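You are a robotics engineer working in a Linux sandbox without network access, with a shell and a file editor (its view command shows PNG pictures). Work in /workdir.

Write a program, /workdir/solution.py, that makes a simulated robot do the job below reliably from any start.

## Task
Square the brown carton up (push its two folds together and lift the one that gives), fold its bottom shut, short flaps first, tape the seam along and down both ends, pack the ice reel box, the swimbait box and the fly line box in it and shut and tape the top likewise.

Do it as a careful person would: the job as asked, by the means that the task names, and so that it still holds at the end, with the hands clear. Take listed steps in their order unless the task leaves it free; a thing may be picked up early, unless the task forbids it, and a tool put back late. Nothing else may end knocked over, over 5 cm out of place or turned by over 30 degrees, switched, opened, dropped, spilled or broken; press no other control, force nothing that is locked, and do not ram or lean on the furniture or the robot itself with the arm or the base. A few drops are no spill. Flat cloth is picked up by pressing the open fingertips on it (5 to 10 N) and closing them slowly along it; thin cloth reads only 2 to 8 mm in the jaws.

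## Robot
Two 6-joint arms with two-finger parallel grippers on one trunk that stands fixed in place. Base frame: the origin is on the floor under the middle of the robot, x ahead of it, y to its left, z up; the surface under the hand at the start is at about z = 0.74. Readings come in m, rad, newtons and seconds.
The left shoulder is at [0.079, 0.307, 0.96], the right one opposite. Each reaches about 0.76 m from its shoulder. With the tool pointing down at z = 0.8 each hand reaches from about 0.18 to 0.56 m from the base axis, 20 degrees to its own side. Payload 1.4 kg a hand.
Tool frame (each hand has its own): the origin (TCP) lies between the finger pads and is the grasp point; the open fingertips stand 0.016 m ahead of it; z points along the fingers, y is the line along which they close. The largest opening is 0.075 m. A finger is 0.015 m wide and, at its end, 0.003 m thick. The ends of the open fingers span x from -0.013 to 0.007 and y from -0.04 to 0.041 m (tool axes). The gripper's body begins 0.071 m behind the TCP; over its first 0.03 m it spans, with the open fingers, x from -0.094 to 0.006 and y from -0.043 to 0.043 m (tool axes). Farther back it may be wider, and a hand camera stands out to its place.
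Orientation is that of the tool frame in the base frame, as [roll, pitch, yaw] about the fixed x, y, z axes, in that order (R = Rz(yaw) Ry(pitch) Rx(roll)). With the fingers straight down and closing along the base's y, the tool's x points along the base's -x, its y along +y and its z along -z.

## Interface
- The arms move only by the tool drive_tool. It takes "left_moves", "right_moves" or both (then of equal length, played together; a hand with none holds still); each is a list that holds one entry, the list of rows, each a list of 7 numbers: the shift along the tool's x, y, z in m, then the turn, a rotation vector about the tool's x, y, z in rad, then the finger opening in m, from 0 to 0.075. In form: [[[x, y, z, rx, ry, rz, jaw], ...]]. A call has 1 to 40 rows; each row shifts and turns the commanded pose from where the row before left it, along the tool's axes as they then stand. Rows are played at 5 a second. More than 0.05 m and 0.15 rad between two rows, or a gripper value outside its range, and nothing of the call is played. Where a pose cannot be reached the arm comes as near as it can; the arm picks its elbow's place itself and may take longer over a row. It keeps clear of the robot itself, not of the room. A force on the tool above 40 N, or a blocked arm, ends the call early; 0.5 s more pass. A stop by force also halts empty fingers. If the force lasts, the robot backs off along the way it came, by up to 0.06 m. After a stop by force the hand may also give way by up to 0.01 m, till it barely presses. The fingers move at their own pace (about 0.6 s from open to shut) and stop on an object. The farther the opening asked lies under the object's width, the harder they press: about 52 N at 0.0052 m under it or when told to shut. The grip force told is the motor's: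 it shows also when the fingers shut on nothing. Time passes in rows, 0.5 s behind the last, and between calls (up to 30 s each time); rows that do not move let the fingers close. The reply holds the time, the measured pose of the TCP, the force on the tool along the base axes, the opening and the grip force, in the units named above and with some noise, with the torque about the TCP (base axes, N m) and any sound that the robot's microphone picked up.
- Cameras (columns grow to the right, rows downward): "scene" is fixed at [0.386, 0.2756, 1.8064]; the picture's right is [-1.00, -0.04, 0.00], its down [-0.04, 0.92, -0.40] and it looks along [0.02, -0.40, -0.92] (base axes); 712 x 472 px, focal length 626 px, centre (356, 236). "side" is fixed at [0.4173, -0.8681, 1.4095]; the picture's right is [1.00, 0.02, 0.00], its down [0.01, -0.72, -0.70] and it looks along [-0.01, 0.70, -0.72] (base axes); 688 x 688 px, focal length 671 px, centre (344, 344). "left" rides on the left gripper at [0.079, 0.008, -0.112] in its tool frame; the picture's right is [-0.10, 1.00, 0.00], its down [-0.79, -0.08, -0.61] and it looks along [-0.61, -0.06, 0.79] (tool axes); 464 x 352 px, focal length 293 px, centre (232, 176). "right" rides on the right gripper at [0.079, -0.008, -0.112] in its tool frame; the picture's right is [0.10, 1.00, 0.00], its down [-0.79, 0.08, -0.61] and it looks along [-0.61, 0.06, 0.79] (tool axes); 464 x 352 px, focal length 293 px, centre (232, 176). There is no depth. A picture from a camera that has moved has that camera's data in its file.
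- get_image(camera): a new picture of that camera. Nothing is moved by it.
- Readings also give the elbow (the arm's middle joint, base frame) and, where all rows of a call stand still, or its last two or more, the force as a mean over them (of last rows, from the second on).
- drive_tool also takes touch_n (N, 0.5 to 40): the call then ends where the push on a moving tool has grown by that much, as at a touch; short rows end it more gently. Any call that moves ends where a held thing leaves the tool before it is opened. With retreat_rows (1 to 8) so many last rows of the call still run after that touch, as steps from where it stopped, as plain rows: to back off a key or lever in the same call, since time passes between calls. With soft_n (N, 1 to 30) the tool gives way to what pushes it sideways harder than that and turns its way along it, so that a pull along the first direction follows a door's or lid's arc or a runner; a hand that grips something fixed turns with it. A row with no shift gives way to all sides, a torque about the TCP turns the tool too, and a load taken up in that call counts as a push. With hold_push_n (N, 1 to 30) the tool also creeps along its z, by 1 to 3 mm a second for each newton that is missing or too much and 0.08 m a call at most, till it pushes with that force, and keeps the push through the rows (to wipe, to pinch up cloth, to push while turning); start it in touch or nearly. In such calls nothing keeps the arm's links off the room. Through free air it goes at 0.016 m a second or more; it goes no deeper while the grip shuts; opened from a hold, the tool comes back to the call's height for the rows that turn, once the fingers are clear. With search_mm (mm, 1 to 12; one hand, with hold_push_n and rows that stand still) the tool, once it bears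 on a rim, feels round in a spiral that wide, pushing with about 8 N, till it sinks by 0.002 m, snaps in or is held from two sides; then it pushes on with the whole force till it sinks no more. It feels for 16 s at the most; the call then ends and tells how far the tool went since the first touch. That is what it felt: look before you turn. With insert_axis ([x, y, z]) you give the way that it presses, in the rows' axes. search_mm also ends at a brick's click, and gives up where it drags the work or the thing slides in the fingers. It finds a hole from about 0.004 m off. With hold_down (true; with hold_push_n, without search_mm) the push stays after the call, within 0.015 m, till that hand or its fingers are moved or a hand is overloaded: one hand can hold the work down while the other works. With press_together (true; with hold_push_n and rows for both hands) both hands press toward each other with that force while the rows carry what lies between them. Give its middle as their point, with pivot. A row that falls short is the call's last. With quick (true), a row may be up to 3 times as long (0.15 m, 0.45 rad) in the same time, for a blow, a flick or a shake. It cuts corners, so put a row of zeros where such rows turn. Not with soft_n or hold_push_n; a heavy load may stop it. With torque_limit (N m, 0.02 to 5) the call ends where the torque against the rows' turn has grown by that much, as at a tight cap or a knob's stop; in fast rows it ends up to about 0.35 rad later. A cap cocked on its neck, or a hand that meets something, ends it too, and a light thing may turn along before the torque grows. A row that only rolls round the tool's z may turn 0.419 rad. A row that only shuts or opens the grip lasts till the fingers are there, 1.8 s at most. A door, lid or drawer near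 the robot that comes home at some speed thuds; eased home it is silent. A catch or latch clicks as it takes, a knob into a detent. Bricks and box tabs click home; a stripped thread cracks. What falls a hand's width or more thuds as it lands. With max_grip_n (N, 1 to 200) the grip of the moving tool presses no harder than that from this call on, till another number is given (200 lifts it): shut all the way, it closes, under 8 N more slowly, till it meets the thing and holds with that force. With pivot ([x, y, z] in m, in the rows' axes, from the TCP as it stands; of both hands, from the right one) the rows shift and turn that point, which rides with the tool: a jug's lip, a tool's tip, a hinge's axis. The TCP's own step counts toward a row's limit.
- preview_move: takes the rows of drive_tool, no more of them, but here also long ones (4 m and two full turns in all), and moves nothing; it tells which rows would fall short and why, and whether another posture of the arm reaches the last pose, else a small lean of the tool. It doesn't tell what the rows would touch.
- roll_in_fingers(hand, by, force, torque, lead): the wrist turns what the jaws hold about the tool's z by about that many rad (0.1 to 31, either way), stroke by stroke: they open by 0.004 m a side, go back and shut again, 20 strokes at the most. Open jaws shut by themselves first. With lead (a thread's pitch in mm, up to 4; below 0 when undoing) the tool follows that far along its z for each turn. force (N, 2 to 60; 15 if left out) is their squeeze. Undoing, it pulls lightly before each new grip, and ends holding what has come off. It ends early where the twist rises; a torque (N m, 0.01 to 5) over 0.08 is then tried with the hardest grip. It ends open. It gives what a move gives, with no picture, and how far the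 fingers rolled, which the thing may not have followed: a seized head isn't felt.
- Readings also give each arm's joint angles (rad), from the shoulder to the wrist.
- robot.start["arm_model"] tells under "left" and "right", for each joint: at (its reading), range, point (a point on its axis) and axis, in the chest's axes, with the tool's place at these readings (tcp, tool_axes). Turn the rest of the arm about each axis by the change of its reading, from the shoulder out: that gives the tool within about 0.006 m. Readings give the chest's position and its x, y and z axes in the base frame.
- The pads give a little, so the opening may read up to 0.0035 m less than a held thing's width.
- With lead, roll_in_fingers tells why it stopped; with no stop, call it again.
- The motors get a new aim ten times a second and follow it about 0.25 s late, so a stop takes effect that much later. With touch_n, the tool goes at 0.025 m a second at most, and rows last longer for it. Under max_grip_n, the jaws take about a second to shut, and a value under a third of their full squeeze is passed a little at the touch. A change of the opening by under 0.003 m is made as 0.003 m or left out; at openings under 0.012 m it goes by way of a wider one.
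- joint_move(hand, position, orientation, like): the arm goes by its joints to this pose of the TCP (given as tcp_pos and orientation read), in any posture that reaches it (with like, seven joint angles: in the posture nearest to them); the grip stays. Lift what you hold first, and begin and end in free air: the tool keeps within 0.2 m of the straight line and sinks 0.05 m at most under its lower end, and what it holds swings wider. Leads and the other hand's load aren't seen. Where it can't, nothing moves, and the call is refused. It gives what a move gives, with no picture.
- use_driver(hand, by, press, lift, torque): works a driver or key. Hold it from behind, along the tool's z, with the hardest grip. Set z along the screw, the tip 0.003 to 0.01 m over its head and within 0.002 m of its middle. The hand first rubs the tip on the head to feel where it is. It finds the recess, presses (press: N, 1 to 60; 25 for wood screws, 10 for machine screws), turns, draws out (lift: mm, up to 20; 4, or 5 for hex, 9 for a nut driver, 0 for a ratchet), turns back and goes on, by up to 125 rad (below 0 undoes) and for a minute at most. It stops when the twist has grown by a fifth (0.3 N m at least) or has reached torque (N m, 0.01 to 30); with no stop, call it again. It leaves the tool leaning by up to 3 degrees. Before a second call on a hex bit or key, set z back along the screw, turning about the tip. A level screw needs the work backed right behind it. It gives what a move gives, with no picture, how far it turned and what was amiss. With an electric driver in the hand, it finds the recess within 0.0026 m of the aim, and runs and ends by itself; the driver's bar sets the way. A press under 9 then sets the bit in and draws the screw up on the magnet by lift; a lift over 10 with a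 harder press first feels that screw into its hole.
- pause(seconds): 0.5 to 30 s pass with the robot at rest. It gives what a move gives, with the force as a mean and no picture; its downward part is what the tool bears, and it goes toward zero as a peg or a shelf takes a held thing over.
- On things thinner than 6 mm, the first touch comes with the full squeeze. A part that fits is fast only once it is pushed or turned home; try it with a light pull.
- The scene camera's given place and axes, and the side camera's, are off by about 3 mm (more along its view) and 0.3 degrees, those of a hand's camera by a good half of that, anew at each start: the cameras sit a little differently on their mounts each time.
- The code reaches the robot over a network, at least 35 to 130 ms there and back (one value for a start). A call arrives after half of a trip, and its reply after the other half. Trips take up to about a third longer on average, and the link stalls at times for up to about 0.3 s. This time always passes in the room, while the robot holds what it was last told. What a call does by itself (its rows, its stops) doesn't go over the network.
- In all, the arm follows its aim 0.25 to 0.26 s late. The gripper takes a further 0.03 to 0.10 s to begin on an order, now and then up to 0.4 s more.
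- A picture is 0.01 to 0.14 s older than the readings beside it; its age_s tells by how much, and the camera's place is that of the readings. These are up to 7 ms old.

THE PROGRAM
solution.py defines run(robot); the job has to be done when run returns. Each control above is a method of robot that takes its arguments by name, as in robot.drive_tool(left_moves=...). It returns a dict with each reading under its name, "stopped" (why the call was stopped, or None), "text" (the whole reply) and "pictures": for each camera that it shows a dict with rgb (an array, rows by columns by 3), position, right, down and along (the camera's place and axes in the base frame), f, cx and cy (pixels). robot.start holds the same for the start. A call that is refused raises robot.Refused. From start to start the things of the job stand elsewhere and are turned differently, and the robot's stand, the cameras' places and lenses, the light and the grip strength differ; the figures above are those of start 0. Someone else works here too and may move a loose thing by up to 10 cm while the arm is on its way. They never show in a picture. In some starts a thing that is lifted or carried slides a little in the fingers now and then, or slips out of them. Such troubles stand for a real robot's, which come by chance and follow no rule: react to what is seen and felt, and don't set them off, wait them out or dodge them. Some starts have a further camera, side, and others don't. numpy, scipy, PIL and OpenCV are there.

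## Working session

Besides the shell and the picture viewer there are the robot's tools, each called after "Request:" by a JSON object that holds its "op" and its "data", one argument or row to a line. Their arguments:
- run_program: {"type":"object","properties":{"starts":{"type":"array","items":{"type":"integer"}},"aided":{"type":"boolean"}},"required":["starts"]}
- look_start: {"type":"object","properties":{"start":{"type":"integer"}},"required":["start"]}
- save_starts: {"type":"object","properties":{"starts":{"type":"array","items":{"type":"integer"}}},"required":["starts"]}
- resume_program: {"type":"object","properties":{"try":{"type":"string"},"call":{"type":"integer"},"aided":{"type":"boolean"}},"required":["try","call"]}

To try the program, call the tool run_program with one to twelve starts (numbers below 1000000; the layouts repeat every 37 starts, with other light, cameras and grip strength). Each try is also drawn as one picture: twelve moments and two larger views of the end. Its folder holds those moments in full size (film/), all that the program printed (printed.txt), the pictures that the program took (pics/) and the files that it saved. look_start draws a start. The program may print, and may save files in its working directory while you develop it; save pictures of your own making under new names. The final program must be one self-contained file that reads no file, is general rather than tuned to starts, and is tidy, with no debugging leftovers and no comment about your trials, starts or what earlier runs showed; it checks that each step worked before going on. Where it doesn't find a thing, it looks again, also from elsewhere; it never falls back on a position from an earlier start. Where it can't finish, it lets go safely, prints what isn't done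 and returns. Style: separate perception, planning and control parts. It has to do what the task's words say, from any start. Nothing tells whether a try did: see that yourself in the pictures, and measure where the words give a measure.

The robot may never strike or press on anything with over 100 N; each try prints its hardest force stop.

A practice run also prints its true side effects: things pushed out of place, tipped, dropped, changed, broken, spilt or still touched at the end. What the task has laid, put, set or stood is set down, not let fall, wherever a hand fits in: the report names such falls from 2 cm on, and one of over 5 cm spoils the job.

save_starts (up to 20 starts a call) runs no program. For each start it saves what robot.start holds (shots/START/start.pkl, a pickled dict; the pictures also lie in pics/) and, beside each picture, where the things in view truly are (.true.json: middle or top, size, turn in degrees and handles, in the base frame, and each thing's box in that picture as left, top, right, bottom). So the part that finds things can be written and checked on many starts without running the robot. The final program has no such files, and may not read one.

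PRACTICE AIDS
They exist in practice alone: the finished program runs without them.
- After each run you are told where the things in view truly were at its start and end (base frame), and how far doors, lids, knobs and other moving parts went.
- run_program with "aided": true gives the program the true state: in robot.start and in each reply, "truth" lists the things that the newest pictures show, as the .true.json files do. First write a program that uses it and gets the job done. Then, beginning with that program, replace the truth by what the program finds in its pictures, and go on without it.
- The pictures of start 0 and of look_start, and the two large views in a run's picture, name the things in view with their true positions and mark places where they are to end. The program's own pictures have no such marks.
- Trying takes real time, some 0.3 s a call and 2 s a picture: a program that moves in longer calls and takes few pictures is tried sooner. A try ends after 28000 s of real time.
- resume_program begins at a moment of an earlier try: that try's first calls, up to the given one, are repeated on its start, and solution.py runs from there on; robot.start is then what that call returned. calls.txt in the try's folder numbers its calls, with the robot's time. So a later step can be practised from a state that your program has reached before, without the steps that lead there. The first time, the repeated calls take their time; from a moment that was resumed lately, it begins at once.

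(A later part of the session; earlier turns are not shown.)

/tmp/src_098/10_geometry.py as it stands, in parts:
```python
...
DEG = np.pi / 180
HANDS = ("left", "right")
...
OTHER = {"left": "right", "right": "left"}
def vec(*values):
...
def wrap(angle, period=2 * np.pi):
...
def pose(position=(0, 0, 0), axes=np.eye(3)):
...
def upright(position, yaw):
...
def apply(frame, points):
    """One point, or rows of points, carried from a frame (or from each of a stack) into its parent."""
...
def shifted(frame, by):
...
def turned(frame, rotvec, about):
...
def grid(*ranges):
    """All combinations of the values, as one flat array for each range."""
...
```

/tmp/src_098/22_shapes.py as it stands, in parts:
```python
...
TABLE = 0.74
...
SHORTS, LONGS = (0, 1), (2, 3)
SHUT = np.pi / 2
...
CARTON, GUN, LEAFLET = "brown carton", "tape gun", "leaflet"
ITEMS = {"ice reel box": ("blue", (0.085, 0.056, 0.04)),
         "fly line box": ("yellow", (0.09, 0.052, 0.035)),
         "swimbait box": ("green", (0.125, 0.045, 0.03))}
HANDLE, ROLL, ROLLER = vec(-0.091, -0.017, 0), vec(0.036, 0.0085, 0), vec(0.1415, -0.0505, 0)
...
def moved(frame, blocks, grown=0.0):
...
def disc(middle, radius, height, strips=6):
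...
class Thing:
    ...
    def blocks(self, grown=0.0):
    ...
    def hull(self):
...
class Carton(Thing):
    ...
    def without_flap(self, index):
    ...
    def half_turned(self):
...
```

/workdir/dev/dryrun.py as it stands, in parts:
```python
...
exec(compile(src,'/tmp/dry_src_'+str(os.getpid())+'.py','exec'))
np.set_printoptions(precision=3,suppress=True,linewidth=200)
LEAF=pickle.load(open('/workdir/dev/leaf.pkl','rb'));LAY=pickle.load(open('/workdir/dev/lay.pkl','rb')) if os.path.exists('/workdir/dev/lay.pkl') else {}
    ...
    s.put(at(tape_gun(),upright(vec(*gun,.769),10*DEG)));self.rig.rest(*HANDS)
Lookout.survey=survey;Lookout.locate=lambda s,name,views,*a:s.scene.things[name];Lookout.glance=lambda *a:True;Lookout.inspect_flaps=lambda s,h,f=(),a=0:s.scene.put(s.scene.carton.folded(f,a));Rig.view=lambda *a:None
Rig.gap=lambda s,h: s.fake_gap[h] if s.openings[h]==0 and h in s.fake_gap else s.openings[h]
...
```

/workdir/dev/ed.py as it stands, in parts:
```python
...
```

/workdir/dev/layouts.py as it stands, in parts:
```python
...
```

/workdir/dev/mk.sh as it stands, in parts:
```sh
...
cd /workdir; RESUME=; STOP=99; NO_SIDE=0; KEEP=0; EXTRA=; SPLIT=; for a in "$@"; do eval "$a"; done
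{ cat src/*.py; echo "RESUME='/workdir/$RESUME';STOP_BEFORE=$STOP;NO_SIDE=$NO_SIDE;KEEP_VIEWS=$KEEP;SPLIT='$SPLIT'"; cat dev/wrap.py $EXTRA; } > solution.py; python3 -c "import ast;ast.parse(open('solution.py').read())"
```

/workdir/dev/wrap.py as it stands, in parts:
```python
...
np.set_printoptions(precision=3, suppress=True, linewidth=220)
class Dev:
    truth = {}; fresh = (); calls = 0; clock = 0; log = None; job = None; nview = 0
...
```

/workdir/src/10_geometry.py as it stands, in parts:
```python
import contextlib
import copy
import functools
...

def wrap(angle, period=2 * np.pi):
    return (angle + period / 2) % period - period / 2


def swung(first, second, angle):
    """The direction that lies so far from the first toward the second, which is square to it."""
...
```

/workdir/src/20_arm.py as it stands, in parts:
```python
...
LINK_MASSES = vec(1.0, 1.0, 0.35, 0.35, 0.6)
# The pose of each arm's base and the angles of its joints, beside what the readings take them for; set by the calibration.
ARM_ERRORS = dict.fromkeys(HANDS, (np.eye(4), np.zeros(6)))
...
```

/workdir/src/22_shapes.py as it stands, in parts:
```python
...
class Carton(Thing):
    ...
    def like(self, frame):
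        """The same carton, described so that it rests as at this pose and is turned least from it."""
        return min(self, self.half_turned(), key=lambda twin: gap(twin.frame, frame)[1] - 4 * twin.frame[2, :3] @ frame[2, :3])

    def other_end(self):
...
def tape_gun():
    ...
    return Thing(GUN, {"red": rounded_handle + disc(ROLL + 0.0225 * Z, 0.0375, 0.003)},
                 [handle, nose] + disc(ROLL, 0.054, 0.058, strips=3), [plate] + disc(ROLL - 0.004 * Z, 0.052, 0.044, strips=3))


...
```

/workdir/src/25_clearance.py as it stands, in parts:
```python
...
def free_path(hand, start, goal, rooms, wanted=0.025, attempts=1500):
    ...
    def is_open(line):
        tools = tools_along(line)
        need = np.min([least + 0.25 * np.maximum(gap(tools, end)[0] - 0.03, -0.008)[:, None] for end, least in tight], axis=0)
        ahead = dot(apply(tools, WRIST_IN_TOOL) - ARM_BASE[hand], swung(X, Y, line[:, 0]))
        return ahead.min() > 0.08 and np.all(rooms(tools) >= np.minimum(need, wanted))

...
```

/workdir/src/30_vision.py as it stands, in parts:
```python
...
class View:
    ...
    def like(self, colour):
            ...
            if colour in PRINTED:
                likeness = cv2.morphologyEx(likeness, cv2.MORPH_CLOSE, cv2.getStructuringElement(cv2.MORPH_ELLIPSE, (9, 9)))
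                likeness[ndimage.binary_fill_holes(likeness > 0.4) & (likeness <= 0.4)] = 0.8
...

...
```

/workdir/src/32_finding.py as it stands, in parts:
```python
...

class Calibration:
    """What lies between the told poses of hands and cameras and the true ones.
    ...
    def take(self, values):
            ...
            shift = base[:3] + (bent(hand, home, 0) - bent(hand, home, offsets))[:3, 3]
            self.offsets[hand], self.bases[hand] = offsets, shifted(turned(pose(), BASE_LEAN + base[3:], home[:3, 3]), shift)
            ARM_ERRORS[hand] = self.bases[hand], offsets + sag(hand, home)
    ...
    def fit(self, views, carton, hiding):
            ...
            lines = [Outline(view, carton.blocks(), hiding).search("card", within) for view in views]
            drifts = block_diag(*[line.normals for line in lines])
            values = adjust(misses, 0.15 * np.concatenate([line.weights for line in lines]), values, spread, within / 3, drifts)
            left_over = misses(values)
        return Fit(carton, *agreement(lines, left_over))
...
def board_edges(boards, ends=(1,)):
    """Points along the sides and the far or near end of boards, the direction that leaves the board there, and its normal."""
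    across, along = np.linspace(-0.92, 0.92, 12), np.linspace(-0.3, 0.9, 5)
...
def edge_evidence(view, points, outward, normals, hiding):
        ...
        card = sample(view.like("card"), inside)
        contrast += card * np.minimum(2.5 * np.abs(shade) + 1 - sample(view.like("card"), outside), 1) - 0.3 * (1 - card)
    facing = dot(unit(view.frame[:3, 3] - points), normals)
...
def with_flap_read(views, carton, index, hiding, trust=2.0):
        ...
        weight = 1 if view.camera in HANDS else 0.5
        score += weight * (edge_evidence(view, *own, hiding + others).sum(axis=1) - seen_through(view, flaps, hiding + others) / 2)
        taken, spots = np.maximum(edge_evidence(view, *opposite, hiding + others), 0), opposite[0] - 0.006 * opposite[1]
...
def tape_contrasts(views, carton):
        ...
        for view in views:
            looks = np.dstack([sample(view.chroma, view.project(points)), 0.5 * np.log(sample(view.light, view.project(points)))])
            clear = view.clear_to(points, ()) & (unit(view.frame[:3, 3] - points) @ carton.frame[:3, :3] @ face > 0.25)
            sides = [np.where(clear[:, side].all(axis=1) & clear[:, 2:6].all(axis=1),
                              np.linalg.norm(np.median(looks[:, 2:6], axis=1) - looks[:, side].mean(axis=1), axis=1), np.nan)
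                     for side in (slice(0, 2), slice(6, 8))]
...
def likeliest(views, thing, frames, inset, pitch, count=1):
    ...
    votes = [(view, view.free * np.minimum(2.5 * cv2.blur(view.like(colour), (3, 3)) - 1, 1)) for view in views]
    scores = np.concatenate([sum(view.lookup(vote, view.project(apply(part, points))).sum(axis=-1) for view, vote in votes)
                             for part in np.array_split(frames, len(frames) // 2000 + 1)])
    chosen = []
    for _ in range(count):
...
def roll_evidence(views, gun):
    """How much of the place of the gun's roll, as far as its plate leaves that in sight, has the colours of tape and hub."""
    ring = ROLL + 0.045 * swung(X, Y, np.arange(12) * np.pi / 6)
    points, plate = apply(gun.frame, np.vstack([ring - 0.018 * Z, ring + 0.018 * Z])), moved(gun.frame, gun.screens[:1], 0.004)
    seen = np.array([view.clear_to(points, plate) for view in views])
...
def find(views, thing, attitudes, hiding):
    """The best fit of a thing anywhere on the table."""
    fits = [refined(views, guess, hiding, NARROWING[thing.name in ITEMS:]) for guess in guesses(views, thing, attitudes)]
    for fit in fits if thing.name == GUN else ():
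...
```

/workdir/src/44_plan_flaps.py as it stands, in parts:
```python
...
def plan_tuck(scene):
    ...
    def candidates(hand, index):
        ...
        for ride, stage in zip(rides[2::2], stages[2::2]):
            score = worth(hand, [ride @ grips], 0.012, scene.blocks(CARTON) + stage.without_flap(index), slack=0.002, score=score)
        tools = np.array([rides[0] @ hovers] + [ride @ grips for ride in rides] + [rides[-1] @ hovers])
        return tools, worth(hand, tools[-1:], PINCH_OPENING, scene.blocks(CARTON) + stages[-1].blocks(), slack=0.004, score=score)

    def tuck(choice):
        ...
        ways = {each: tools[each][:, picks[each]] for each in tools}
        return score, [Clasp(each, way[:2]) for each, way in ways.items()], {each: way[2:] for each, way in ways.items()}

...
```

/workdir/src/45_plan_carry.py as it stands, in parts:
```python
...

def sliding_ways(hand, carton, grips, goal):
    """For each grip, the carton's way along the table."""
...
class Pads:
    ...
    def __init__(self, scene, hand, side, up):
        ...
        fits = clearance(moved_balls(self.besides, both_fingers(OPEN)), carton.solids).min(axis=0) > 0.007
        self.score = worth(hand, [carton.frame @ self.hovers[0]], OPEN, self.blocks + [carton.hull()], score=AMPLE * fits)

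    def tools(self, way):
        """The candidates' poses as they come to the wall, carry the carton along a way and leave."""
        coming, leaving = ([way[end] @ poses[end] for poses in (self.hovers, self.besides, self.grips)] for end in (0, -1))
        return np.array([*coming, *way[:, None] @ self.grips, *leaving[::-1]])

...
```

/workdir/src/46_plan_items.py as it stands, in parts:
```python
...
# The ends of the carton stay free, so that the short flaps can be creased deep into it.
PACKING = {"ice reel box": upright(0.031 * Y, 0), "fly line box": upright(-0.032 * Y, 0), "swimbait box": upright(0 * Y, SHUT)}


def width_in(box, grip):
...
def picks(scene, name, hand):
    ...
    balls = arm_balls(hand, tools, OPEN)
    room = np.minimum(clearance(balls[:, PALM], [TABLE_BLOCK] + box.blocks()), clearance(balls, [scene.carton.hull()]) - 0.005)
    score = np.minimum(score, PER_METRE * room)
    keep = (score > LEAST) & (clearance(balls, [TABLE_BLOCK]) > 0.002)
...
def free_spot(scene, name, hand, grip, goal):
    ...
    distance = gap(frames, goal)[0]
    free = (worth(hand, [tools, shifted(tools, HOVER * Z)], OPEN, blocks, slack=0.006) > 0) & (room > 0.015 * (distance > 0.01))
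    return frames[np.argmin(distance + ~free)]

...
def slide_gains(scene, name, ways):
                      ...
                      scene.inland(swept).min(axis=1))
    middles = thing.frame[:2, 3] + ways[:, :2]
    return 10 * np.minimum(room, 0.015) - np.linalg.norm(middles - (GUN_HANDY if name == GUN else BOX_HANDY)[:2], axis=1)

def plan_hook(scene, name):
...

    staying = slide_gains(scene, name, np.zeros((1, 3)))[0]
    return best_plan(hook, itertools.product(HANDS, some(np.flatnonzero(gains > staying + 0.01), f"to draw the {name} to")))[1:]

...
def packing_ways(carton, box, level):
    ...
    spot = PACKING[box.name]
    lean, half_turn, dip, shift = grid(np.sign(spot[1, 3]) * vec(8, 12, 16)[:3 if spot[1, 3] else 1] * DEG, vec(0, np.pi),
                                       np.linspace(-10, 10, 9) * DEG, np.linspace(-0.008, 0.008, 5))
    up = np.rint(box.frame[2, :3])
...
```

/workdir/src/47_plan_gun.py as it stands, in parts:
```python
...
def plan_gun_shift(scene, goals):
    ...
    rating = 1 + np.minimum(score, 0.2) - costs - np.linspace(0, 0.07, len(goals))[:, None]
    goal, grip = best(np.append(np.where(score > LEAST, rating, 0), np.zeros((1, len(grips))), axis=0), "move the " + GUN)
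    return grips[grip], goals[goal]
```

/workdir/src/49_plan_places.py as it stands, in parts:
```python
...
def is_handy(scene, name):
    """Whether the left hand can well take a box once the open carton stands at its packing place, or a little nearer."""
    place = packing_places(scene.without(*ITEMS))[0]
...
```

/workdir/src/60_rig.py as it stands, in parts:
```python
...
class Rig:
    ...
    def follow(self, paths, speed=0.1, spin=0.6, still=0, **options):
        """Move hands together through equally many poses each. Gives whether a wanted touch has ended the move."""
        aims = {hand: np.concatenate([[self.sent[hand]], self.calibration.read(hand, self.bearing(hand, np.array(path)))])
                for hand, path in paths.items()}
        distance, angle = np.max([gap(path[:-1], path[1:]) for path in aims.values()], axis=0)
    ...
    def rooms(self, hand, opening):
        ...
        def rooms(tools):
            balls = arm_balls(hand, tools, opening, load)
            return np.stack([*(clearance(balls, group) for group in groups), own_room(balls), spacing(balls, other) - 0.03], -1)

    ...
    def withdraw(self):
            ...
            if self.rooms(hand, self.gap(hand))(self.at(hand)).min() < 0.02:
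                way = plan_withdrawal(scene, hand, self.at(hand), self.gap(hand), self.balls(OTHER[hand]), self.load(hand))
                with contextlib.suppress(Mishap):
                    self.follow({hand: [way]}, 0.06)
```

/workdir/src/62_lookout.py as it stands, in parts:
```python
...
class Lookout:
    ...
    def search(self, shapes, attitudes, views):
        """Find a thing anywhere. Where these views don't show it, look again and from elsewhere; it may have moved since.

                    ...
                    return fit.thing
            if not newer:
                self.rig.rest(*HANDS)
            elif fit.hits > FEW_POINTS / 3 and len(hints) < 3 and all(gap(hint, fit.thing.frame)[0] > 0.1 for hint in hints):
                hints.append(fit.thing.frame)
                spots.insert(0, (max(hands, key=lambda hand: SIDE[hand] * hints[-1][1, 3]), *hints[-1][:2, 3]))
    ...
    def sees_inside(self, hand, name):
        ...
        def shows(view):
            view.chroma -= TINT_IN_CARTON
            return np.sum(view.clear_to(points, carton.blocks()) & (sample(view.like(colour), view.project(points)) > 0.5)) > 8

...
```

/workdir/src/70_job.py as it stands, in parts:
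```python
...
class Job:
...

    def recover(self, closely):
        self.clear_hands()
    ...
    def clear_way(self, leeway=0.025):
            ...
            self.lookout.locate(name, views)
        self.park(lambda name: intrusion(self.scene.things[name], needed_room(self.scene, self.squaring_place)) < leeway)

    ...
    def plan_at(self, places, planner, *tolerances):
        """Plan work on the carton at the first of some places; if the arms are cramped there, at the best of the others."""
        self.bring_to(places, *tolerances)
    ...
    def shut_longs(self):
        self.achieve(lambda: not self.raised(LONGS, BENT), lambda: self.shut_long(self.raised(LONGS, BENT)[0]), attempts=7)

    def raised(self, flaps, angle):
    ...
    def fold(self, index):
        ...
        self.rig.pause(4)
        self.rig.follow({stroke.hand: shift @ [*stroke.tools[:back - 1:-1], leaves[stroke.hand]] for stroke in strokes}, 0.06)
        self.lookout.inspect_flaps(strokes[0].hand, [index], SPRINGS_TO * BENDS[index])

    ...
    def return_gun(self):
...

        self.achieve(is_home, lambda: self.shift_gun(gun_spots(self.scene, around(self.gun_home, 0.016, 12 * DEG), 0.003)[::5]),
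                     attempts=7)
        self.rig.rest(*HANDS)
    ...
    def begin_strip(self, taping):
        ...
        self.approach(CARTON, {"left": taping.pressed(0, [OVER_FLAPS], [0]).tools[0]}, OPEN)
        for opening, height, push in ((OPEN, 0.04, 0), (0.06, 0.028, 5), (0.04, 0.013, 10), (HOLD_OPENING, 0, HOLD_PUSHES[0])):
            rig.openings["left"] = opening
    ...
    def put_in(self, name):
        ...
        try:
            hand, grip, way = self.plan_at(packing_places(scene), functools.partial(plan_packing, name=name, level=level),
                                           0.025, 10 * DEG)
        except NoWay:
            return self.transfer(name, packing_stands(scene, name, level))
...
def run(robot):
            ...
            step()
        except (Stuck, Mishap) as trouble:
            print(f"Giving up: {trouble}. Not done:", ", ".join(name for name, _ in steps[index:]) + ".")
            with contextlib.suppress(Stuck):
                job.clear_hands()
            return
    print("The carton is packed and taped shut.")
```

```bash
cd /workdir && cp -r src /tmp/src_099 && cat > /tmp/e.py <<'EOF'
exec(open('/workdir/dev/ed.py').read())
sub('10','import contextlib\n','''"""Square a flat carton up, shut and tape its bottom, pack three boxes in it, then shut and tape its top.

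The parts, in order: geometry and the models of arms and things; perception, which fits those models to pictures;
planning, which rates candidate moves; and control, which plays them and checks what has come of each.
"""
import contextlib
''')
sub('10','''def wrap(angle, period=2 * np.pi):
    return (angle + period / 2) % period - period / 2


''','')
sub('dev/wrap.py','class Dev:','def wrap(angle, period=2 * np.pi): return (angle + period / 2) % period - period / 2\nclass Dev:')
sub('20','# The pose of each arm\'s base and the angles of its joints, beside what the readings take them for; set by the calibration.','# The errors of the pose of each arm\'s base and of its joint angles; set by the calibration.')
sub('22','''        return min(self, self.half_turned(), key=lambda twin: gap(twin.frame, frame)[1] - 4 * twin.frame[2, :3] @ frame[2, :3])''','''        return min(self, self.half_turned(),
                   key=lambda twin: gap(twin.frame, frame)[1] - 4 * twin.frame[2, :3] @ frame[2, :3])''')
sub('22','''disc(ROLL, 0.054, 0.058, strips=3), [plate]''','''disc(ROLL, 0.054, 0.058, strips=3),
                 [plate]''')
sub('25','''        need = np.min([least + 0.25 * np.maximum(gap(tools, end)[0] - 0.03, -0.008)[:, None] for end, least in tight], axis=0)''','''        need = np.min([least + 0.25 * np.maximum(gap(tools, end)[0] - 0.03, -0.008)[:, None]
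                       for end, least in tight], axis=0)''')
sub('30','''                likeness = cv2.morphologyEx(likeness, cv2.MORPH_CLOSE, cv2.getStructuringElement(cv2.MORPH_ELLIPSE, (9, 9)))''','''                brush = cv2.getStructuringElement(cv2.MORPH_ELLIPSE, (9, 9))
                likeness = cv2.morphologyEx(likeness, cv2.MORPH_CLOSE, brush)''')
sub('32','''            self.offsets[hand], self.bases[hand] = offsets, shifted(turned(pose(), BASE_LEAN + base[3:], home[:3, 3]), shift)''','''            self.offsets[hand] = offsets
            self.bases[hand] = shifted(turned(pose(), BASE_LEAN + base[3:], home[:3, 3]), shift)''')
sub('32','''            drifts = block_diag(*[line.normals for line in lines])
            values = adjust(misses, 0.15 * np.concatenate([line.weights for line in lines]), values, spread, within / 3, drifts)''','''            values = adjust(misses, weights_of(lines), values, spread, within / 3, drifts_of(lines))''')
sub('32','''        drifts = block_diag(*[line.normals for line in lines])
        values = adjust(misses, 0.15 * np.concatenate([line.weights for line in lines]), values, spread, within / 3, drifts)
    return Fit(shape(values[:count]), *agreement(lines, misses(values) + drifts @ values[count:]))''','''        values = adjust(misses, weights_of(lines), values, spread, within / 3, drifts_of(lines))
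    return Fit(shape(values[:count]), *agreement(lines, misses(values) + drifts_of(lines) @ values[count:]))''')
sub('32','''class Calibration:''','''def weights_of(lines):
    """Neighbouring points of an outline err together, so each counts for only a part of a measurement."""
    return 0.15 * np.concatenate([line.weights for line in lines])


def drifts_of(lines):
    """How the misses of all outlines change as each of their views drifts."""
    return block_diag(*[line.normals for line in lines])


class Calibration:''')
sub('32','''"""Points along the sides and the far or near end of boards, the direction that leaves the board there, and its normal."""''','''"""Points along the sides and the far or near end of boards, the way off the board there, and its normal."""''')
sub('32','''        contrast += card * np.minimum(2.5 * np.abs(shade) + 1 - sample(view.like("card"), outside), 1) - 0.3 * (1 - card)''','''        change = 2.5 * np.abs(shade) + 1 - sample(view.like("card"), outside)
        contrast += card * np.minimum(change, 1) - 0.3 * (1 - card)''')
sub('32','''        score += weight * (edge_evidence(view, *own, hiding + others).sum(axis=1) - seen_through(view, flaps, hiding + others) / 2)''','''        score += weight * edge_evidence(view, *own, hiding + others).sum(axis=1)
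        score -= weight * seen_through(view, flaps, hiding + others) / 2''')
sub('32','''            looks = np.dstack([sample(view.chroma, view.project(points)), 0.5 * np.log(sample(view.light, view.project(points)))])
''','''            pixels = view.project(points)
            looks = np.dstack([sample(view.chroma, pixels), 0.5 * np.log(sample(view.light, pixels))])
            middle = np.median(looks[:, 2:6], axis=1)
''')
sub('32','''np.linalg.norm(np.median(looks[:, 2:6], axis=1) - looks[:, side].mean(axis=1), axis=1), np.nan)''','''np.linalg.norm(middle - looks[:, side].mean(axis=1), axis=1), np.nan)''')
sub('32','''    scores = np.concatenate([sum(view.lookup(vote, view.project(apply(part, points))).sum(axis=-1) for view, vote in votes)
''','''    scores = np.concatenate([sum(view.lookup(vote, view.project(apply(part, points))).sum(axis=-1)
                                 for view, vote in votes)
''')
sub('32','''"""How much of the place of the gun's roll, as far as its plate leaves that in sight, has the colours of tape and hub."""''','''"""How much of the gun's roll, as far as its plate leaves that in sight, has the colours of tape and hub."""''')
sub('32','''    points, plate = apply(gun.frame, np.vstack([ring - 0.018 * Z, ring + 0.018 * Z])), moved(gun.frame, gun.screens[:1], 0.004)''','''    points = apply(gun.frame, np.vstack([ring - 0.018 * Z, ring + 0.018 * Z]))
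    plate = moved(gun.frame, gun.screens[:1], 0.004)''')
sub('32','''    fits = [refined(views, guess, hiding, NARROWING[thing.name in ITEMS:]) for guess in guesses(views, thing, attitudes)]''','''    narrowing = NARROWING[1:] if thing.name in ITEMS else NARROWING
    fits = [refined(views, guess, hiding, narrowing) for guess in guesses(views, thing, attitudes)]''')
sub('44','''            score = worth(hand, [ride @ grips], 0.012, scene.blocks(CARTON) + stage.without_flap(index), slack=0.002, score=score)''','''            blocks = scene.blocks(CARTON) + stage.without_flap(index)
            score = worth(hand, [ride @ grips], 0.012, blocks, slack=0.002, score=score)''')
sub('44','''        return tools, worth(hand, tools[-1:], PINCH_OPENING, scene.blocks(CARTON) + stages[-1].blocks(), slack=0.004, score=score)''','''        blocks = scene.blocks(CARTON) + stages[-1].blocks()
        return tools, worth(hand, tools[-1:], PINCH_OPENING, blocks, slack=0.004, score=score)''')
sub('44','''        return score, [Clasp(each, way[:2]) for each, way in ways.items()], {each: way[2:] for each, way in ways.items()}''','''        clasps = [Clasp(each, way[:2]) for each, way in ways.items()]
        return score, clasps, {each: way[2:] for each, way in ways.items()}''')
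sub('45','''        self.score = worth(hand, [carton.frame @ self.hovers[0]], OPEN, self.blocks + [carton.hull()], score=AMPLE * fits)''','''        self.score = worth(hand, [carton.frame @ self.hovers[0]], OPEN, self.blocks + [carton.hull()],
                           score=AMPLE * fits)''')
sub('45','''        coming, leaving = ([way[end] @ poses[end] for poses in (self.hovers, self.besides, self.grips)] for end in (0, -1))''','''        coming, leaving = ([way[end] @ poses[end] for poses in (self.hovers, self.besides, self.grips)]
                           for end in (0, -1))''')
sub('45','def sliding_ways(hand, carton','def sliding_ways(_hand, carton')
sub('46','''PACKING = {"ice reel box": upright(0.031 * Y, 0), "fly line box": upright(-0.032 * Y, 0), "swimbait box": upright(0 * Y, SHUT)}''','''PACKING = {"ice reel box": upright(0.031 * Y, 0),
           "fly line box": upright(-0.032 * Y, 0),
           "swimbait box": upright(0 * Y, SHUT)}''')
sub('46','''    room = np.minimum(clearance(balls[:, PALM], [TABLE_BLOCK] + box.blocks()), clearance(balls, [scene.carton.hull()]) - 0.005)''','''    room = np.minimum(clearance(balls[:, PALM], [TABLE_BLOCK] + box.blocks()),
                      clearance(balls, [scene.carton.hull()]) - 0.005)''')
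sub('46','''    free = (worth(hand, [tools, shifted(tools, HOVER * Z)], OPEN, blocks, slack=0.006) > 0) & (room > 0.015 * (distance > 0.01))
''','''    free = worth(hand, [tools, shifted(tools, HOVER * Z)], OPEN, blocks, slack=0.006) > 0
    free &= room > np.where(distance > 0.01, 0.015, 0)
''')
sub('46','''    middles = thing.frame[:2, 3] + ways[:, :2]
    return 10 * np.minimum(room, 0.015) - np.linalg.norm(middles - (GUN_HANDY if name == GUN else BOX_HANDY)[:2], axis=1)''','''    middles, handy = thing.frame[:2, 3] + ways[:, :2], GUN_HANDY if name == GUN else BOX_HANDY
    return 10 * np.minimum(room, 0.015) - np.linalg.norm(middles - handy[:2], axis=1)''')
sub('46','''    staying = slide_gains(scene, name, np.zeros((1, 3)))[0]
    return best_plan(hook, itertools.product(HANDS, some(np.flatnonzero(gains > staying + 0.01), f"to draw the {name} to")))[1:]''','''    helpful = np.flatnonzero(gains > slide_gains(scene, name, np.zeros((1, 3)))[0] + 0.01)
    return best_plan(hook, itertools.product(HANDS, some(helpful, f"to draw the {name} to")))[1:]''')
sub('46','''    lean, half_turn, dip, shift = grid(np.sign(spot[1, 3]) * vec(8, 12, 16)[:3 if spot[1, 3] else 1] * DEG, vec(0, np.pi),
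                                       np.linspace(-10, 10, 9) * DEG, np.linspace(-0.008, 0.008, 5))''','''    lean, half_turn, dip, shift = grid(np.unique(np.sign(spot[1, 3]) * vec(8, 12, 16)) * DEG, vec(0, np.pi),
                                       np.linspace(-10, 10, 9) * DEG, np.linspace(-0.008, 0.008, 5))''')
sub('47','''    goal, grip = best(np.append(np.where(score > LEAST, rating, 0), np.zeros((1, len(grips))), axis=0), "move the " + GUN)''','''    goal, grip = best(some(np.where(score > LEAST, rating, 0), "to lay the " + GUN), "move the " + GUN)''')
sub('49','''"""Whether the left hand can well take a box once the open carton stands at its packing place, or a little nearer."""''','''"""Whether the left hand can well take a box with the open carton at its packing place, or a little nearer."""''')
sub('60','''        aims = {hand: np.concatenate([[self.sent[hand]], self.calibration.read(hand, self.bearing(hand, np.array(path)))])
''','''        aims = {hand: np.array([self.sent[hand], *self.calibration.read(hand, self.bearing(hand, np.array(path)))])
''')
sub('60','''            return np.stack([*(clearance(balls, group) for group in groups), own_room(balls), spacing(balls, other) - 0.03], -1)''','''            from_things = [clearance(balls, group) for group in groups]
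            return np.stack([*from_things, own_room(balls), spacing(balls, other) - 0.03], -1)''')
sub('60','''                way = plan_withdrawal(scene, hand, self.at(hand), self.gap(hand), self.balls(OTHER[hand]), self.load(hand))''','''                way = plan_withdrawal(scene, hand, self.at(hand), self.gap(hand), self.balls(OTHER[hand]),
                                      self.load(hand))''')
sub('62','''"""Find a thing anywhere. Where these views don't show it, look again and from elsewhere; it may have moved since.''','''"""Find a thing anywhere. Where these views don't show it, look again and from elsewhere.''')
sub('62','''            if not newer:
                self.rig.rest(*HANDS)
            elif fit.hits > FEW_POINTS / 3 and len(hints) < 3 and all(gap(hint, fit.thing.frame)[0] > 0.1 for hint in hints):
''','''            is_hint = fit.hits > FEW_POINTS / 3 and all(gap(hint, fit.thing.frame)[0] > 0.1 for hint in hints)
            if not newer:
                self.rig.rest(*HANDS)
            elif is_hint and len(hints) < 3:
''')
sub('62','''            return np.sum(view.clear_to(points, carton.blocks()) & (sample(view.like(colour), view.project(points)) > 0.5)) > 8''','''            coloured = sample(view.like(colour), view.project(points)) > 0.5
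            return np.sum(view.clear_to(points, carton.blocks()) & coloured) > 8''')
sub('70','''        self.park(lambda name: intrusion(self.scene.things[name], needed_room(self.scene, self.squaring_place)) < leeway)''','''        needed = needed_room(self.scene, self.squaring_place)
        self.park(lambda name: intrusion(self.scene.things[name], needed) < leeway)''')
sub('70','''"""Plan work on the carton at the first of some places; if the arms are cramped there, at the best of the others."""''','''"""Plan work on the carton at the first of some places; if the arms are cramped there, at the best other."""''')
sub('70','''lambda: self.shut_long(self.raised(LONGS, BENT)[0]), attempts=7)''','''lambda: self.shut_long(self.raised(LONGS, BENT)[0]),
                     attempts=7)''')
sub('70','''        self.rig.follow({stroke.hand: shift @ [*stroke.tools[:back - 1:-1], leaves[stroke.hand]] for stroke in strokes}, 0.06)''','''        self.rig.follow({stroke.hand: shift @ [*stroke.tools[:back - 1:-1], leaves[stroke.hand]]
                         for stroke in strokes}, 0.06)''')
sub('70','''        self.achieve(is_home, lambda: self.shift_gun(gun_spots(self.scene, around(self.gun_home, 0.016, 12 * DEG), 0.003)[::5]),
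                     attempts=7)''','''        near_home = around(self.gun_home, 0.016, 12 * DEG)
        self.achieve(is_home, lambda: self.shift_gun(gun_spots(self.scene, near_home, 0.003)[::5]), attempts=7)''')
sub('70','''        for opening, height, push in ((OPEN, 0.04, 0), (0.06, 0.028, 5), (0.04, 0.013, 10), (HOLD_OPENING, 0, HOLD_PUSHES[0])):''','''        closing = (OPEN, 0.04, 0), (0.06, 0.028, 5), (0.04, 0.013, 10), (HOLD_OPENING, 0, HOLD_PUSHES[0])
        for opening, height, push in closing:''')
sub('70','''        try:
            hand, grip, way = self.plan_at(packing_places(scene), functools.partial(plan_packing, name=name, level=level),
                                           0.025, 10 * DEG)''','''        planner = functools.partial(plan_packing, name=name, level=level)
        try:
            hand, grip, way = self.plan_at(packing_places(scene), planner, 0.025, 10 * DEG)''')
EOF
python3 /tmp/e.py; python3 dev/lint.py;  awk 'length>120{print FILENAME":"FNR": "$0}' src/*.py; sed -i 's/^np.set_printoptions(precision=3,suppress=True,linewidth=200)/&\nimport warnings;warnings.showwarning=lambda m,*a,**k:print("WARN",m,[f"{f.name}:{f.lineno}" for f in traceback.extract_stack()[-7:-2]]);warnings.simplefilter("always")/' dev/dryrun.py; (python3 dev/dryrun.py 16 > /tmp/d1.txt 2>&1 & python3 dev/dryrun.py 3 > /tmp/d2.txt 2>&1; wait); sort /tmp/d1.txt /tmp/d2.txt | uniq -c | cut -c1-250
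```

```text
unused []
local unused sliding_ways {'_hand'}
3229 lines; >120: 0 >125: 0 max 120
dups []
      2                                                   ~~~~~~~~~~~~~^^^^^^^^^^^^^^^^^^^^^^^^^^^^^^^^^^^^^^^^^^
      2                             ~~~~~~~~~~^^^^^^^
      2                   ~~~~~~~~~~~~~~^^^^^^^^^^^^^^^^^^^^^^^^^^^^^^^^^^
      2            ~~~~~~~~~~~~~^^^^^^^^^^^^^^^^^^^^^^^^^^^^^^^^^^^^^^^^^^^^^^^^^^^^^^^^^^
      2          ~~~~^^
      2     act()
      2     fit = refined(views, box, hiding)
      2     return 0.15 * np.concatenate([line.weights for line in lines])
      4     self.achieve(lambda: lies_well(name), lambda: self.transfer(name, parking_spots(scene, name, needed)))
      2     self.clear_way(0.012)
      2     self.lookout.check_boxes(views, but=name)
      2     self.park(lambda name: intrusion(self.scene.things[name], needed) < leeway)
      2     self.take(name, hand, grip)
      2     tool = self.approach(name, {hand: shifted(box.frame @ grip, HOVER * Z)}, OPEN) @ box.frame @ grip
      2     try: step()
      2     values = adjust(misses, weights_of(lines), values, spread, within / 3, drifts_of(lines))
      2     ~~~^^
      2     ~~~~~~~~~^^^^^^^^^^^^^^^^^^
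      2     ~~~~~~~~~^^^^^^^^^^^^^^^^^^^^^^^^^^^^^^^^^^^^^^^^^^^^^^^^^^^^^^^^^^^^^^^^^^
      2     ~~~~~~~~~~~~^^^^^^^^^^^^^^^^^^^^^^^^^^^^^^^^^^^^^^^^^^^^^^^^^^^^^^^^^^^^^^^^^^^^^^^^^^^^^^^^^^^^^^^^^^
      2     ~~~~~~~~~~~~~~^^^^^^^
      2     ~~~~~~~~~~~~~~~~~~~~~~~~^^^^^^^^^^^^^^^^^
      1   File "/tmp/dry_src_14109.py", line 2592, in check_boxes
      1   File "/tmp/dry_src_14109.py", line 2756, in achieve
      1   File "/tmp/dry_src_14109.py", line 2804, in approach
      1   File "/tmp/dry_src_14109.py", line 2818, in take
      1   File "/tmp/dry_src_14109.py", line 2832, in transfer
      1   File "/tmp/dry_src_14109.py", line 2856, in make_room
      1   File "/tmp/dry_src_14109.py", line 2864, in clear_way
      1   File "/tmp/dry_src_14109.py", line 2870, in <lambda>
      1   File "/tmp/dry_src_14109.py", line 2870, in park
      1   File "/tmp/dry_src_14109.py", line 780, in weights_of
      1   File "/tmp/dry_src_14109.py", line 906, in refined
      1   File "/tmp/dry_src_14110.py", line 2592, in check_boxes
      1   File "/tmp/dry_src_14110.py", line 2756, in achieve
      1   File "/tmp/dry_src_14110.py", line 2804, in approach
      1   File "/tmp/dry_src_14110.py", line 2818, in take
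      1   File "/tmp/dry_src_14110.py", line 2832, in transfer
      1   File "/tmp/dry_src_14110.py", line 2856, in make_room
      1   File "/tmp/dry_src_14110.py", line 2864, in clear_way
      1   File "/tmp/dry_src_14110.py", line 2870, in <lambda>
      1   File "/tmp/dry_src_14110.py", line 2870, in park
      1   File "/tmp/dry_src_14110.py", line 780, in weights_of
      1   File "/tmp/dry_src_14110.py", line 906, in refined
      2   File "/workdir/dev/dryrun.py", line 28, in <module>
      4   File "<string>", line 5, in f
      1  3 FAIL making room: need at least one array to concatenate Ti | 7s 3 calls, cpu 2s
      1 16 FAIL making room: need at least one array to concatenate Ti | 8s 3 calls, cpu 2s
      2 Traceback (most recent call last):
      2 ValueError: need at least one array to concatenate
      2 WARN unclosed file <_io.BufferedReader name='/workdir/dev/lay.pkl'> ['<module>:10']
      2 WARN unclosed file <_io.BufferedReader name='/workdir/dev/leaf.pkl'> ['<module>:10']
      2 WARN unclosed file <_io.BufferedReader name='/workdir/dev/table.pkl'> ['<module>:11']
      1 WARN unclosed file <_io.BufferedReader name='/workdir/shots/16/start.pkl'> ['<module>:26', '__init__:7']
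      1 WARN unclosed file <_io.BufferedReader name='/workdir/shots/3/start.pkl'> ['<module>:26', '__init__:7']
      2 WARN unclosed file <_io.TextIOWrapper name='/workdir/dev/dry_extra.py' mode='r' encoding='UTF-8'> ['<module>:24']
      1 WARN unclosed file <_io.TextIOWrapper name='/workdir/shots/16/pics/000_left.true.json' mode='r' encoding='UTF-8'> ['<module>:26', '__init__:9']
      1 WARN unclosed file <_io.TextIOWrapper name='/workdir/shots/16/pics/000_left.true.json' mode='r' encoding='UTF-8'> ['<module>:28', 'survey:2811', 'survey:14', 'truth:5']
      1 WARN unclosed file <_io.TextIOWrapper name='/workdir/shots/16/pics/000_right.true.json' mode='r' encoding='UTF-8'> ['<module>:26', '__init__:9']
      1 WARN unclosed file <_io.TextIOWrapper name='/workdir/shots/16/pics/000_right.true.json' mode='r' encoding='UTF-8'> ['<module>:28', 'survey:2811', 'survey:14', 'truth:5']
      1 WARN unclosed file <_io.TextIOWrapper name='/workdir/shots/16/pics/000_scene.true.json' mode='r' encoding='UTF-8'> ['<module>:26', '__init__:9']
      1 WARN unclosed file <_io.TextIOWrapper name='/workdir/shots/16/pics/000_scene.true.json' mode='r' encoding='UTF-8'> ['<module>:28', 'survey:2811', 'survey:14', 'truth:5']
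      1 WARN unclosed file <_io.TextIOWrapper name='/workdir/shots/16/pics/000_side.true.json' mode='r' encoding='UTF-8'> ['<module>:26', '__init__:9']
      1 WARN unclosed file <_io.TextIOWrapper name='/workdir/shots/16/pics/000_side.true.json' mode='r' encoding='UTF-8'> ['<module>:28', 'survey:2811', 'survey:14', 'truth:5']
      1 WARN unclosed file <_io.TextIOWrapper name='/workdir/shots/3/pics/000_left.true.json' mode='r' encoding='UTF-8'> ['<module>:26', '__init__:9']
      1 WARN unclosed file <_io.TextIOWrapper name='/workdir/shots/3/pics/000_left.true.json' mode='r' encoding='UTF-8'> ['<module>:28', 'survey:2811', 'survey:14', 'truth:5']
      1 WARN unclosed file <_io.TextIOWrapper name='/workdir/shots/3/pics/000_right.true.json' mode='r' encoding='UTF-8'> ['<module>:26', '__init__:9']
      1 WARN unclosed file <_io.TextIOWrapper name='/workdir/shots/3/pics/000_right.true.json' mode='r' encoding='UTF-8'> ['<module>:28', 'survey:2811', 'survey:14', 'truth:5']
      1 WARN unclosed file <_io.TextIOWrapper name='/workdir/shots/3/pics/000_scene.true.json' mode='r' encoding='UTF-8'> ['<module>:26', '__init__:9']
      1 WARN unclosed file <_io.TextIOWrapper name='/workdir/shots/3/pics/000_scene.true.json' mode='r' encoding='UTF-8'> ['<module>:28', 'survey:2811', 'survey:14', 'truth:5']
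      1 WARN unclosed file <_io.TextIOWrapper name='/workdir/shots/3/pics/000_side.true.json' mode='r' encoding='UTF-8'> ['<module>:26', '__init__:9']
      1 WARN unclosed file <_io.TextIOWrapper name='/workdir/shots/3/pics/000_side.true.json' mode='r' encoding='UTF-8'> ['<module>:28', 'survey:2811', 'survey:14', 'truth:5']
```

```bash
cd /workdir && cat > /tmp/e.py <<'EOF'
exec(open('/workdir/dev/ed.py').read())
sub('70','''        except (Stuck, Mishap) as trouble:
            print(f"Giving up: {trouble}. Not done:", ", ".join(name for name, _ in steps[index:]) + ".")
            with contextlib.suppress(Stuck):
                job.clear_hands()
            return''','''        except Exception as trouble:
            print(f"Giving up: {trouble}. Not done:", ", ".join(name for name, _ in steps[index:]) + ".")
            return job.let_go()''')
sub('70','''    def recover(self, closely):''','''    def let_go(self):
        """End with empty hands; what cannot be laid at its place is lowered onto whatever lies under it."""
        rig = self.rig
        with contextlib.suppress(Stuck):
            return self.clear_hands()
        for hand in list(rig.held):
            with contextlib.suppress(Mishap):
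                tool = rig.at(hand)
                rig.follow({hand: [shifted(tool, (TABLE - tool[2, 3]) * Z)]}, 0.03, touch_n=10)
            rig.release(hand)
            rig.set_fingers(hand, OPEN)
        with contextlib.suppress(Stuck):
            self.clear_hands()

    def recover(self, closely):''')
sub('dev/dryrun.py','Rig.view=lambda *a:None','Rig.view=lambda *a:None;Lookout.check_boxes=lambda *a,**k:None')
sub('dev/dryrun.py','warnings.simplefilter("always")','warnings.simplefilter("always",RuntimeWarning)')
EOF
python3 /tmp/e.py; (python3 dev/dryrun.py 16 > /tmp/d1.txt 2>&1 & python3 dev/dryrun.py 3 > /tmp/d2.txt 2>&1; wait); sort /tmp/d1.txt /tmp/d2.txt | uniq -c | cut -c1-250 | head -30
```

```text
      1  3 Ti S sq pr f34 f33 f22 f15 tape t11 G G Tf Tf Tf Tf S r23 pr Pl15 Pl21 BEST(0.375,0.055,-24) pl Pl15 Pl20 Pl20 Pl20 pl f40 f31 f22 f22 tape t26 G G | 780s 285 calls, cpu 70s
      1 16 Ti Ts S sq pr f34 f33 f22 f15 tape t11 G G S r23 pr Pl15 Pl20 Pl13 Pl20 Pl21 Pl21 pl f40 f33 f22 f22 tape t26 G G | 742s 254 calls, cpu 63s
```

```bash
cd /workdir && cat >> dev/wrap.py <<'EOF'
import warnings
warnings.showwarning = lambda m, *a, **k: Dev.log and dlog('WARN', m, [f"{f.name}:{f.lineno}" for f in traceback.extract_stack()[-7:-2]])
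EOF
cat > dev/final.sh <<'EOF'
#!/bin/bash
# the clean build
cd /workdir; python3 - <<'P'
import glob
s=''.join(open(f).read() for f in sorted(glob.glob('src/*.py'))).rstrip()+'\n'
compile(s,'solution.py','exec'); open('solution.py','w').write(s)
P
EOF
bash dev/final.sh; wc solution.py; rm -rf /tmp/src_100; cp -r src /tmp/src_100
```

```text
  3240  19265 165364 solution.py
```

Request:
{"op": "run_program", "data": {
  "starts": [200,201,202,203,204,205,206,207,208,209,210,211]
}}

```text
start 200: the program ran to its end; ended at 1123 s after 624 calls; force stops 0; side effects: none; picture: runs/100_start200/film.png
truly, at the start (base frame, m): brown carton middle [0.39, -0.045, 0.742], turned -90.0 degrees; ice reel box middle [0.463, 0.122, 0.76], turned -85.0 degrees; brown carton inside top [0.345, -0.045, 0.818], turned -90.0 degrees; swimbait box middle [0.456, 0.289, 0.755], turned -173.0 degrees; fly line box middle [0.561, 0.193, 0.757], turned -163.0 degrees; brown carton front bottom flap middle [0.301, -0.045, 0.742], turned to 0.0 degrees (shut 90.0, open 0.0); brown carton left bottom flap middle [0.305, -0.01, 0.748], turned to 0.0 degrees (shut 90.0, open 0.0); brown carton back bottom flap middle [0.301, -0.195, 0.751], turned to 0.0 degrees (shut 90.0, open 0.0); brown carton left wall middle [0.39, -0.01, 0.748], turned to 2.0 degrees (shut 90.0, open 0.0); brown carton back wall middle [0.39, -0.195, 0.751], turned to 178.0 degrees (shut 90.0, open 0.0); brown carton front top flap middle [0.479, -0.045, 0.742], turned to 0.0 degrees (shut 90.0, open 0.0); brown carton left top flap middle [0.475, -0.01, 0.748], turned to 0.0 degrees (shut 90.0, open 0.0); brown carton back top flap middle [0.479, -0.195, 0.751], turned to 0.0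 degrees (shut 90.0, open 0.0); red tape gun middle [0.414, -0.446, 0.769], turned 10.0 degrees
truly, at the end (base frame, m): brown carton middle [0.472, -0.122, 0.792], turned -40.0 degrees; red tape gun middle [0.414, -0.448, 0.769], turned 10.0 degrees; brown carton back wall middle [0.378, -0.244, 0.792], turned to 92.6 degrees (shut 90.0, open 0.0); brown carton back top flap middle [0.403, -0.215, 0.843], turned to 90.3 degrees (shut 90.0, open 0.0); brown carton right top flap middle [0.48, -0.232, 0.839], turned to 90.1 degrees (shut 90.0, open 0.0); brown carton left top flap middle [0.37, -0.135, 0.839], turned to 90.2 degrees (shut 90.0, open 0.0); brown carton right wall middle [0.511, -0.255, 0.792], turned to 87.4 degrees (shut 90.0, open 0.0); brown carton front top flap middle [0.447, -0.152, 0.843], turned to 90.3 degrees (shut 90.0, open 0.0); brown carton left wall middle [0.339, -0.111, 0.792], turned to 87.4 degrees (shut 90.0, open 0.0); brown carton front bottom flap middle [0.447, -0.152, 0.742], turned to 90.0 degrees (shut 90.0, open 0.0)
truly, parts that move: brown carton front bottom flap turns from 90 (shut) to 0 (open) degrees: 0 at the start, 0 to 90.3 on the way, 90 at the end; brown carton left bottom flap turns from 90 (shut) to 0 (open) degrees: 0 at the start, -5.3 to 146.7 on the way, 89.7 at the end; brown carton back bottom flap turns from 90 (shut) to 0 (open) degrees: 0 at the start, 0 to 90.3 on the way, 90 at the end; brown carton left wall turns from 90 (shut) to 0 (open) degrees: 2 at the start, 2 to 135 on the way, 87.4 at the end; brown carton back wall turns from 90 (shut) to 0 (open) degrees: 178 at the start, 45 to 178 on the way, 92.6 at the end; brown carton front top flap turns from 90 (shut) to 0 (open) degrees: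 0 at the start, 0 to 90.3 on the way, 90.3 at the end; brown carton left top flap turns from 90 (shut) to 0 (open) degrees: 0 at the start, 0 to 149 on the way, 90.2 at the end; brown carton back top flap turns from 90 (shut) to 0 (open) degrees: 0 at the start, -1.8 to 90.4 on the way, 90.3 at the end
The carton is packed and taped shut.

start 201: the program ran to its end; ended at 1234 s after 694 calls; force stops 0; side effects: none; picture: runs/100_start201/film.png
truly, at the start (base frame, m): brown carton middle [0.499, -0.126, 0.742], turned -78.0 degrees; ice reel box middle [0.498, 0.075, 0.76], turned -73.0 degrees; brown carton inside top [0.455, -0.135, 0.818], turned -78.0 degrees; swimbait box middle [0.624, 0.073, 0.755], turned -47.0 degrees; fly line box middle [0.571, 0.24, 0.757], turned -104.0 degrees; brown carton left bottom flap middle [0.408, -0.11, 0.748], turned to 0.0 degrees (shut 90.0, open 0.0); brown carton front bottom flap middle [0.412, -0.145, 0.742], turned to 0.0 degrees (shut 90.0, open 0.0); brown carton back bottom flap middle [0.444, -0.291, 0.751], turned to 0.0 degrees (shut 90.0, open 0.0); brown carton left wall middle [0.491, -0.092, 0.748], turned to 2.0 degrees (shut 90.0, open 0.0); brown carton right bottom flap middle [0.455, -0.325, 0.744], turned to -0.0 degrees (shut 90.0, open 0.0); brown carton back wall middle [0.531, -0.272, 0.751], turned to 178.0 degrees (shut 90.0, open 0.0); brown carton left top flap middle [0.574, -0.074, 0.748], turned to 0.0 degrees (shut 90.0, open 0.0); brown carton right wall middle [0.538, -0.307, 0.744], turned to 2.0 degrees (shut 90.0, open 0.0); brown carton front top flap middle [0.586, -0.107, 0.742], turned to 0.0 degrees (shut 90.0, open 0.0); brown carton back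 top flap middle [0.618, -0.253, 0.751], turned to 0.0 degrees (shut 90.0, open 0.0)
truly, at the end (base frame, m): brown carton middle [0.513, -0.114, 0.792], turned -38.0 degrees; brown carton back top flap middle [0.447, -0.209, 0.843], turned to 90.3 degrees (shut 90.0, open 0.0); brown carton back wall middle [0.424, -0.239, 0.792], turned to 92.6 degrees (shut 90.0, open 0.0)
truly, parts that move: brown carton left bottom flap turns from 90 (shut) to 0 (open) degrees: 0 at the start, -5.2 to 148.7 on the way, 89.7 at the end; brown carton front bottom flap turns from 90 (shut) to 0 (open) degrees: 0 at the start, -0.2 to 90.3 on the way, 90.1 at the end; brown carton back bottom flap turns from 90 (shut) to 0 (open) degrees: 0 at the start, 0 to 90.3 on the way, 90 at the end; brown carton left wall turns from 90 (shut) to 0 (open) degrees: 2 at the start, 2 to 135 on the way, 87.4 at the end; brown carton right bottom flap turns from 90 (shut) to 0 (open) degrees: -0 at the start, -0.2 to 147.6 on the way, 89.7 at the end; brown carton back wall turns from 90 (shut) to 0 (open) degrees: 178 at the start, 45 to 178 on the way, 92.6 at the end; brown carton left top flap turns from 90 (shut) to 0 (open) degrees: 0 at the start, 0 to 145.6 on the way, 90 at the end; brown carton right wall turns from 90 (shut) to 0 (open) degrees: 2 at the start, 2 to 135 on the way, 87.4 at the end
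trying again: left hand out of reach, approached as far as the arm can: row 8 (row 8: the arm can't take that pose from this posture; short by 0.009 m and 0.017 rad)
The carton is packed and taped shut.

start 202: the program ran to its end; ended at 1239 s after 719 calls; force stops 0; side effects: none; picture: runs/100_start202/film.png
truly, at the start (base frame, m): brown carton middle [0.311, -0.114, 0.742], turned -69.0 degrees; ice reel box middle [0.282, 0.111, 0.76], turned 175.0 degrees; brown carton inside top [0.27, -0.129, 0.818], turned -69.0 degrees; swimbait box middle [0.321, 0.254, 0.755], turned -82.0 degrees; fly line box middle [0.443, 0.109, 0.757], turned 125.0 degrees; brown carton left wall middle [0.299, -0.081, 0.748], turned to 2.0 degrees (shut 90.0, open 0.0); brown carton left bottom flap middle [0.22, -0.11, 0.748], turned to 0.0 degrees (shut 90.0, open 0.0); brown carton front bottom flap middle [0.228, -0.145, 0.742], turned to 0.0 degrees (shut 90.0, open 0.0); brown carton left top flap middle [0.379, -0.051, 0.748], turned to 0.0 degrees (shut 90.0, open 0.0); brown carton front top flap middle [0.395, -0.082, 0.742], turned to 0.0 degrees (shut 90.0, open 0.0); brown carton back wall middle [0.364, -0.254, 0.751], turned to 178.0 degrees (shut 90.0, open 0.0); brown carton back bottom flap middle [0.281, -0.285, 0.751], turned to 0.0 degrees (shut 90.0, open 0.0); brown carton back top flap middle [0.447, -0.223, 0.751], turned to 0.0 degrees (shut 90.0, open 0.0); brown carton right wall middle [0.376, -0.287, 0.744], turned to 2.0 degrees (shut 90.0, open 0.0); brown carton right bottom flap middle [0.297, -0.317, 0.744], turned to -0.0 degrees (shut 90.0, open 0.0); carton leaflet middle [0.696, -0.194, 0.873], turned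 -88.0 degrees
truly, at the end (base frame, m): brown carton middle [0.47, -0.117, 0.792], turned -36.0 degrees; red tape gun middle [0.359, -0.504, 0.769], turned 11.0 degrees; brown carton back wall middle [0.383, -0.244, 0.792], turned to 92.1 degrees (shut 90.0, open 0.0); brown carton back top flap middle [0.406, -0.213, 0.843], turned to 90.3 degrees (shut 90.0, open 0.0)
truly, parts that move: brown carton left wall turns from 90 (shut) to 0 (open) degrees: 2 at the start, 2 to 135 on the way, 87.9 at the end; brown carton left bottom flap turns from 90 (shut) to 0 (open) degrees: 0 at the start, -5.3 to 146 on the way, 89.7 at the end; brown carton front bottom flap turns from 90 (shut) to 0 (open) degrees: 0 at the start, -0.7 to 90.4 on the way, 90 at the end; brown carton left top flap turns from 90 (shut) to 0 (open) degrees: 0 at the start, 0 to 144.7 on the way, 90 at the end; brown carton front top flap turns from 90 (shut) to 0 (open) degrees: 0 at the start, 0 to 90.3 on the way, 90.3 at the end; brown carton back wall turns from 90 (shut) to 0 (open) degrees: 178 at the start, 45 to 178 on the way, 92.1 at the end; brown carton back bottom flap turns from 90 (shut) to 0 (open) degrees: 0 at the start, 0 to 90.3 on the way, 90 at the end; brown carton back top flap turns from 90 (shut) to 0 (open) degrees: 0 at the start, -1.7 to 90.3 on the way, 90.3 at the end
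trying again: the swimbait box is not where it was
The carton is packed and taped shut.

start 203: the program ran to its end; ended at 1170 s after 649 calls; force stops 0; side effects: none; picture: runs/100_start203/film.png
truly, at the start (base frame, m): brown carton middle [0.49, 0.066, 0.742], turned -106.0 degrees; ice reel box middle [0.317, 0.181, 0.76], turned -147.0 degrees; brown carton inside top [0.447, 0.079, 0.818], turned -106.0 degrees; swimbait box middle [0.49, 0.278, 0.755], turned -155.0 degrees; fly line box middle [0.635, 0.219, 0.757], turned -172.0 degrees; brown carton back bottom flap middle [0.364, -0.054, 0.751], turned to 0.0 degrees (shut 90.0, open 0.0); brown carton right bottom flap middle [0.359, -0.089, 0.744], turned to -0.0 degrees (shut 90.0, open 0.0); brown carton left bottom flap middle [0.418, 0.123, 0.748], turned to 0.0 degrees (shut 90.0, open 0.0); brown carton front bottom flap middle [0.405, 0.09, 0.742], turned to 0.0 degrees (shut 90.0, open 0.0); brown carton back wall middle [0.45, -0.078, 0.751], turned to 178.0 degrees (shut 90.0, open 0.0); brown carton left wall middle [0.5, 0.1, 0.748], turned to 2.0 degrees (shut 90.0, open 0.0); brown carton back top flap middle [0.535, -0.102, 0.751], turned to 0.0 degrees (shut 90.0, open 0.0); brown carton left top flap middle [0.582, 0.077, 0.748], turned to 0.0 degrees (shut 90.0, open 0.0); brown carton front top flap middle [0.576, 0.043, 0.742], turned to 0.0 degrees (shut 90.0, open 0.0)
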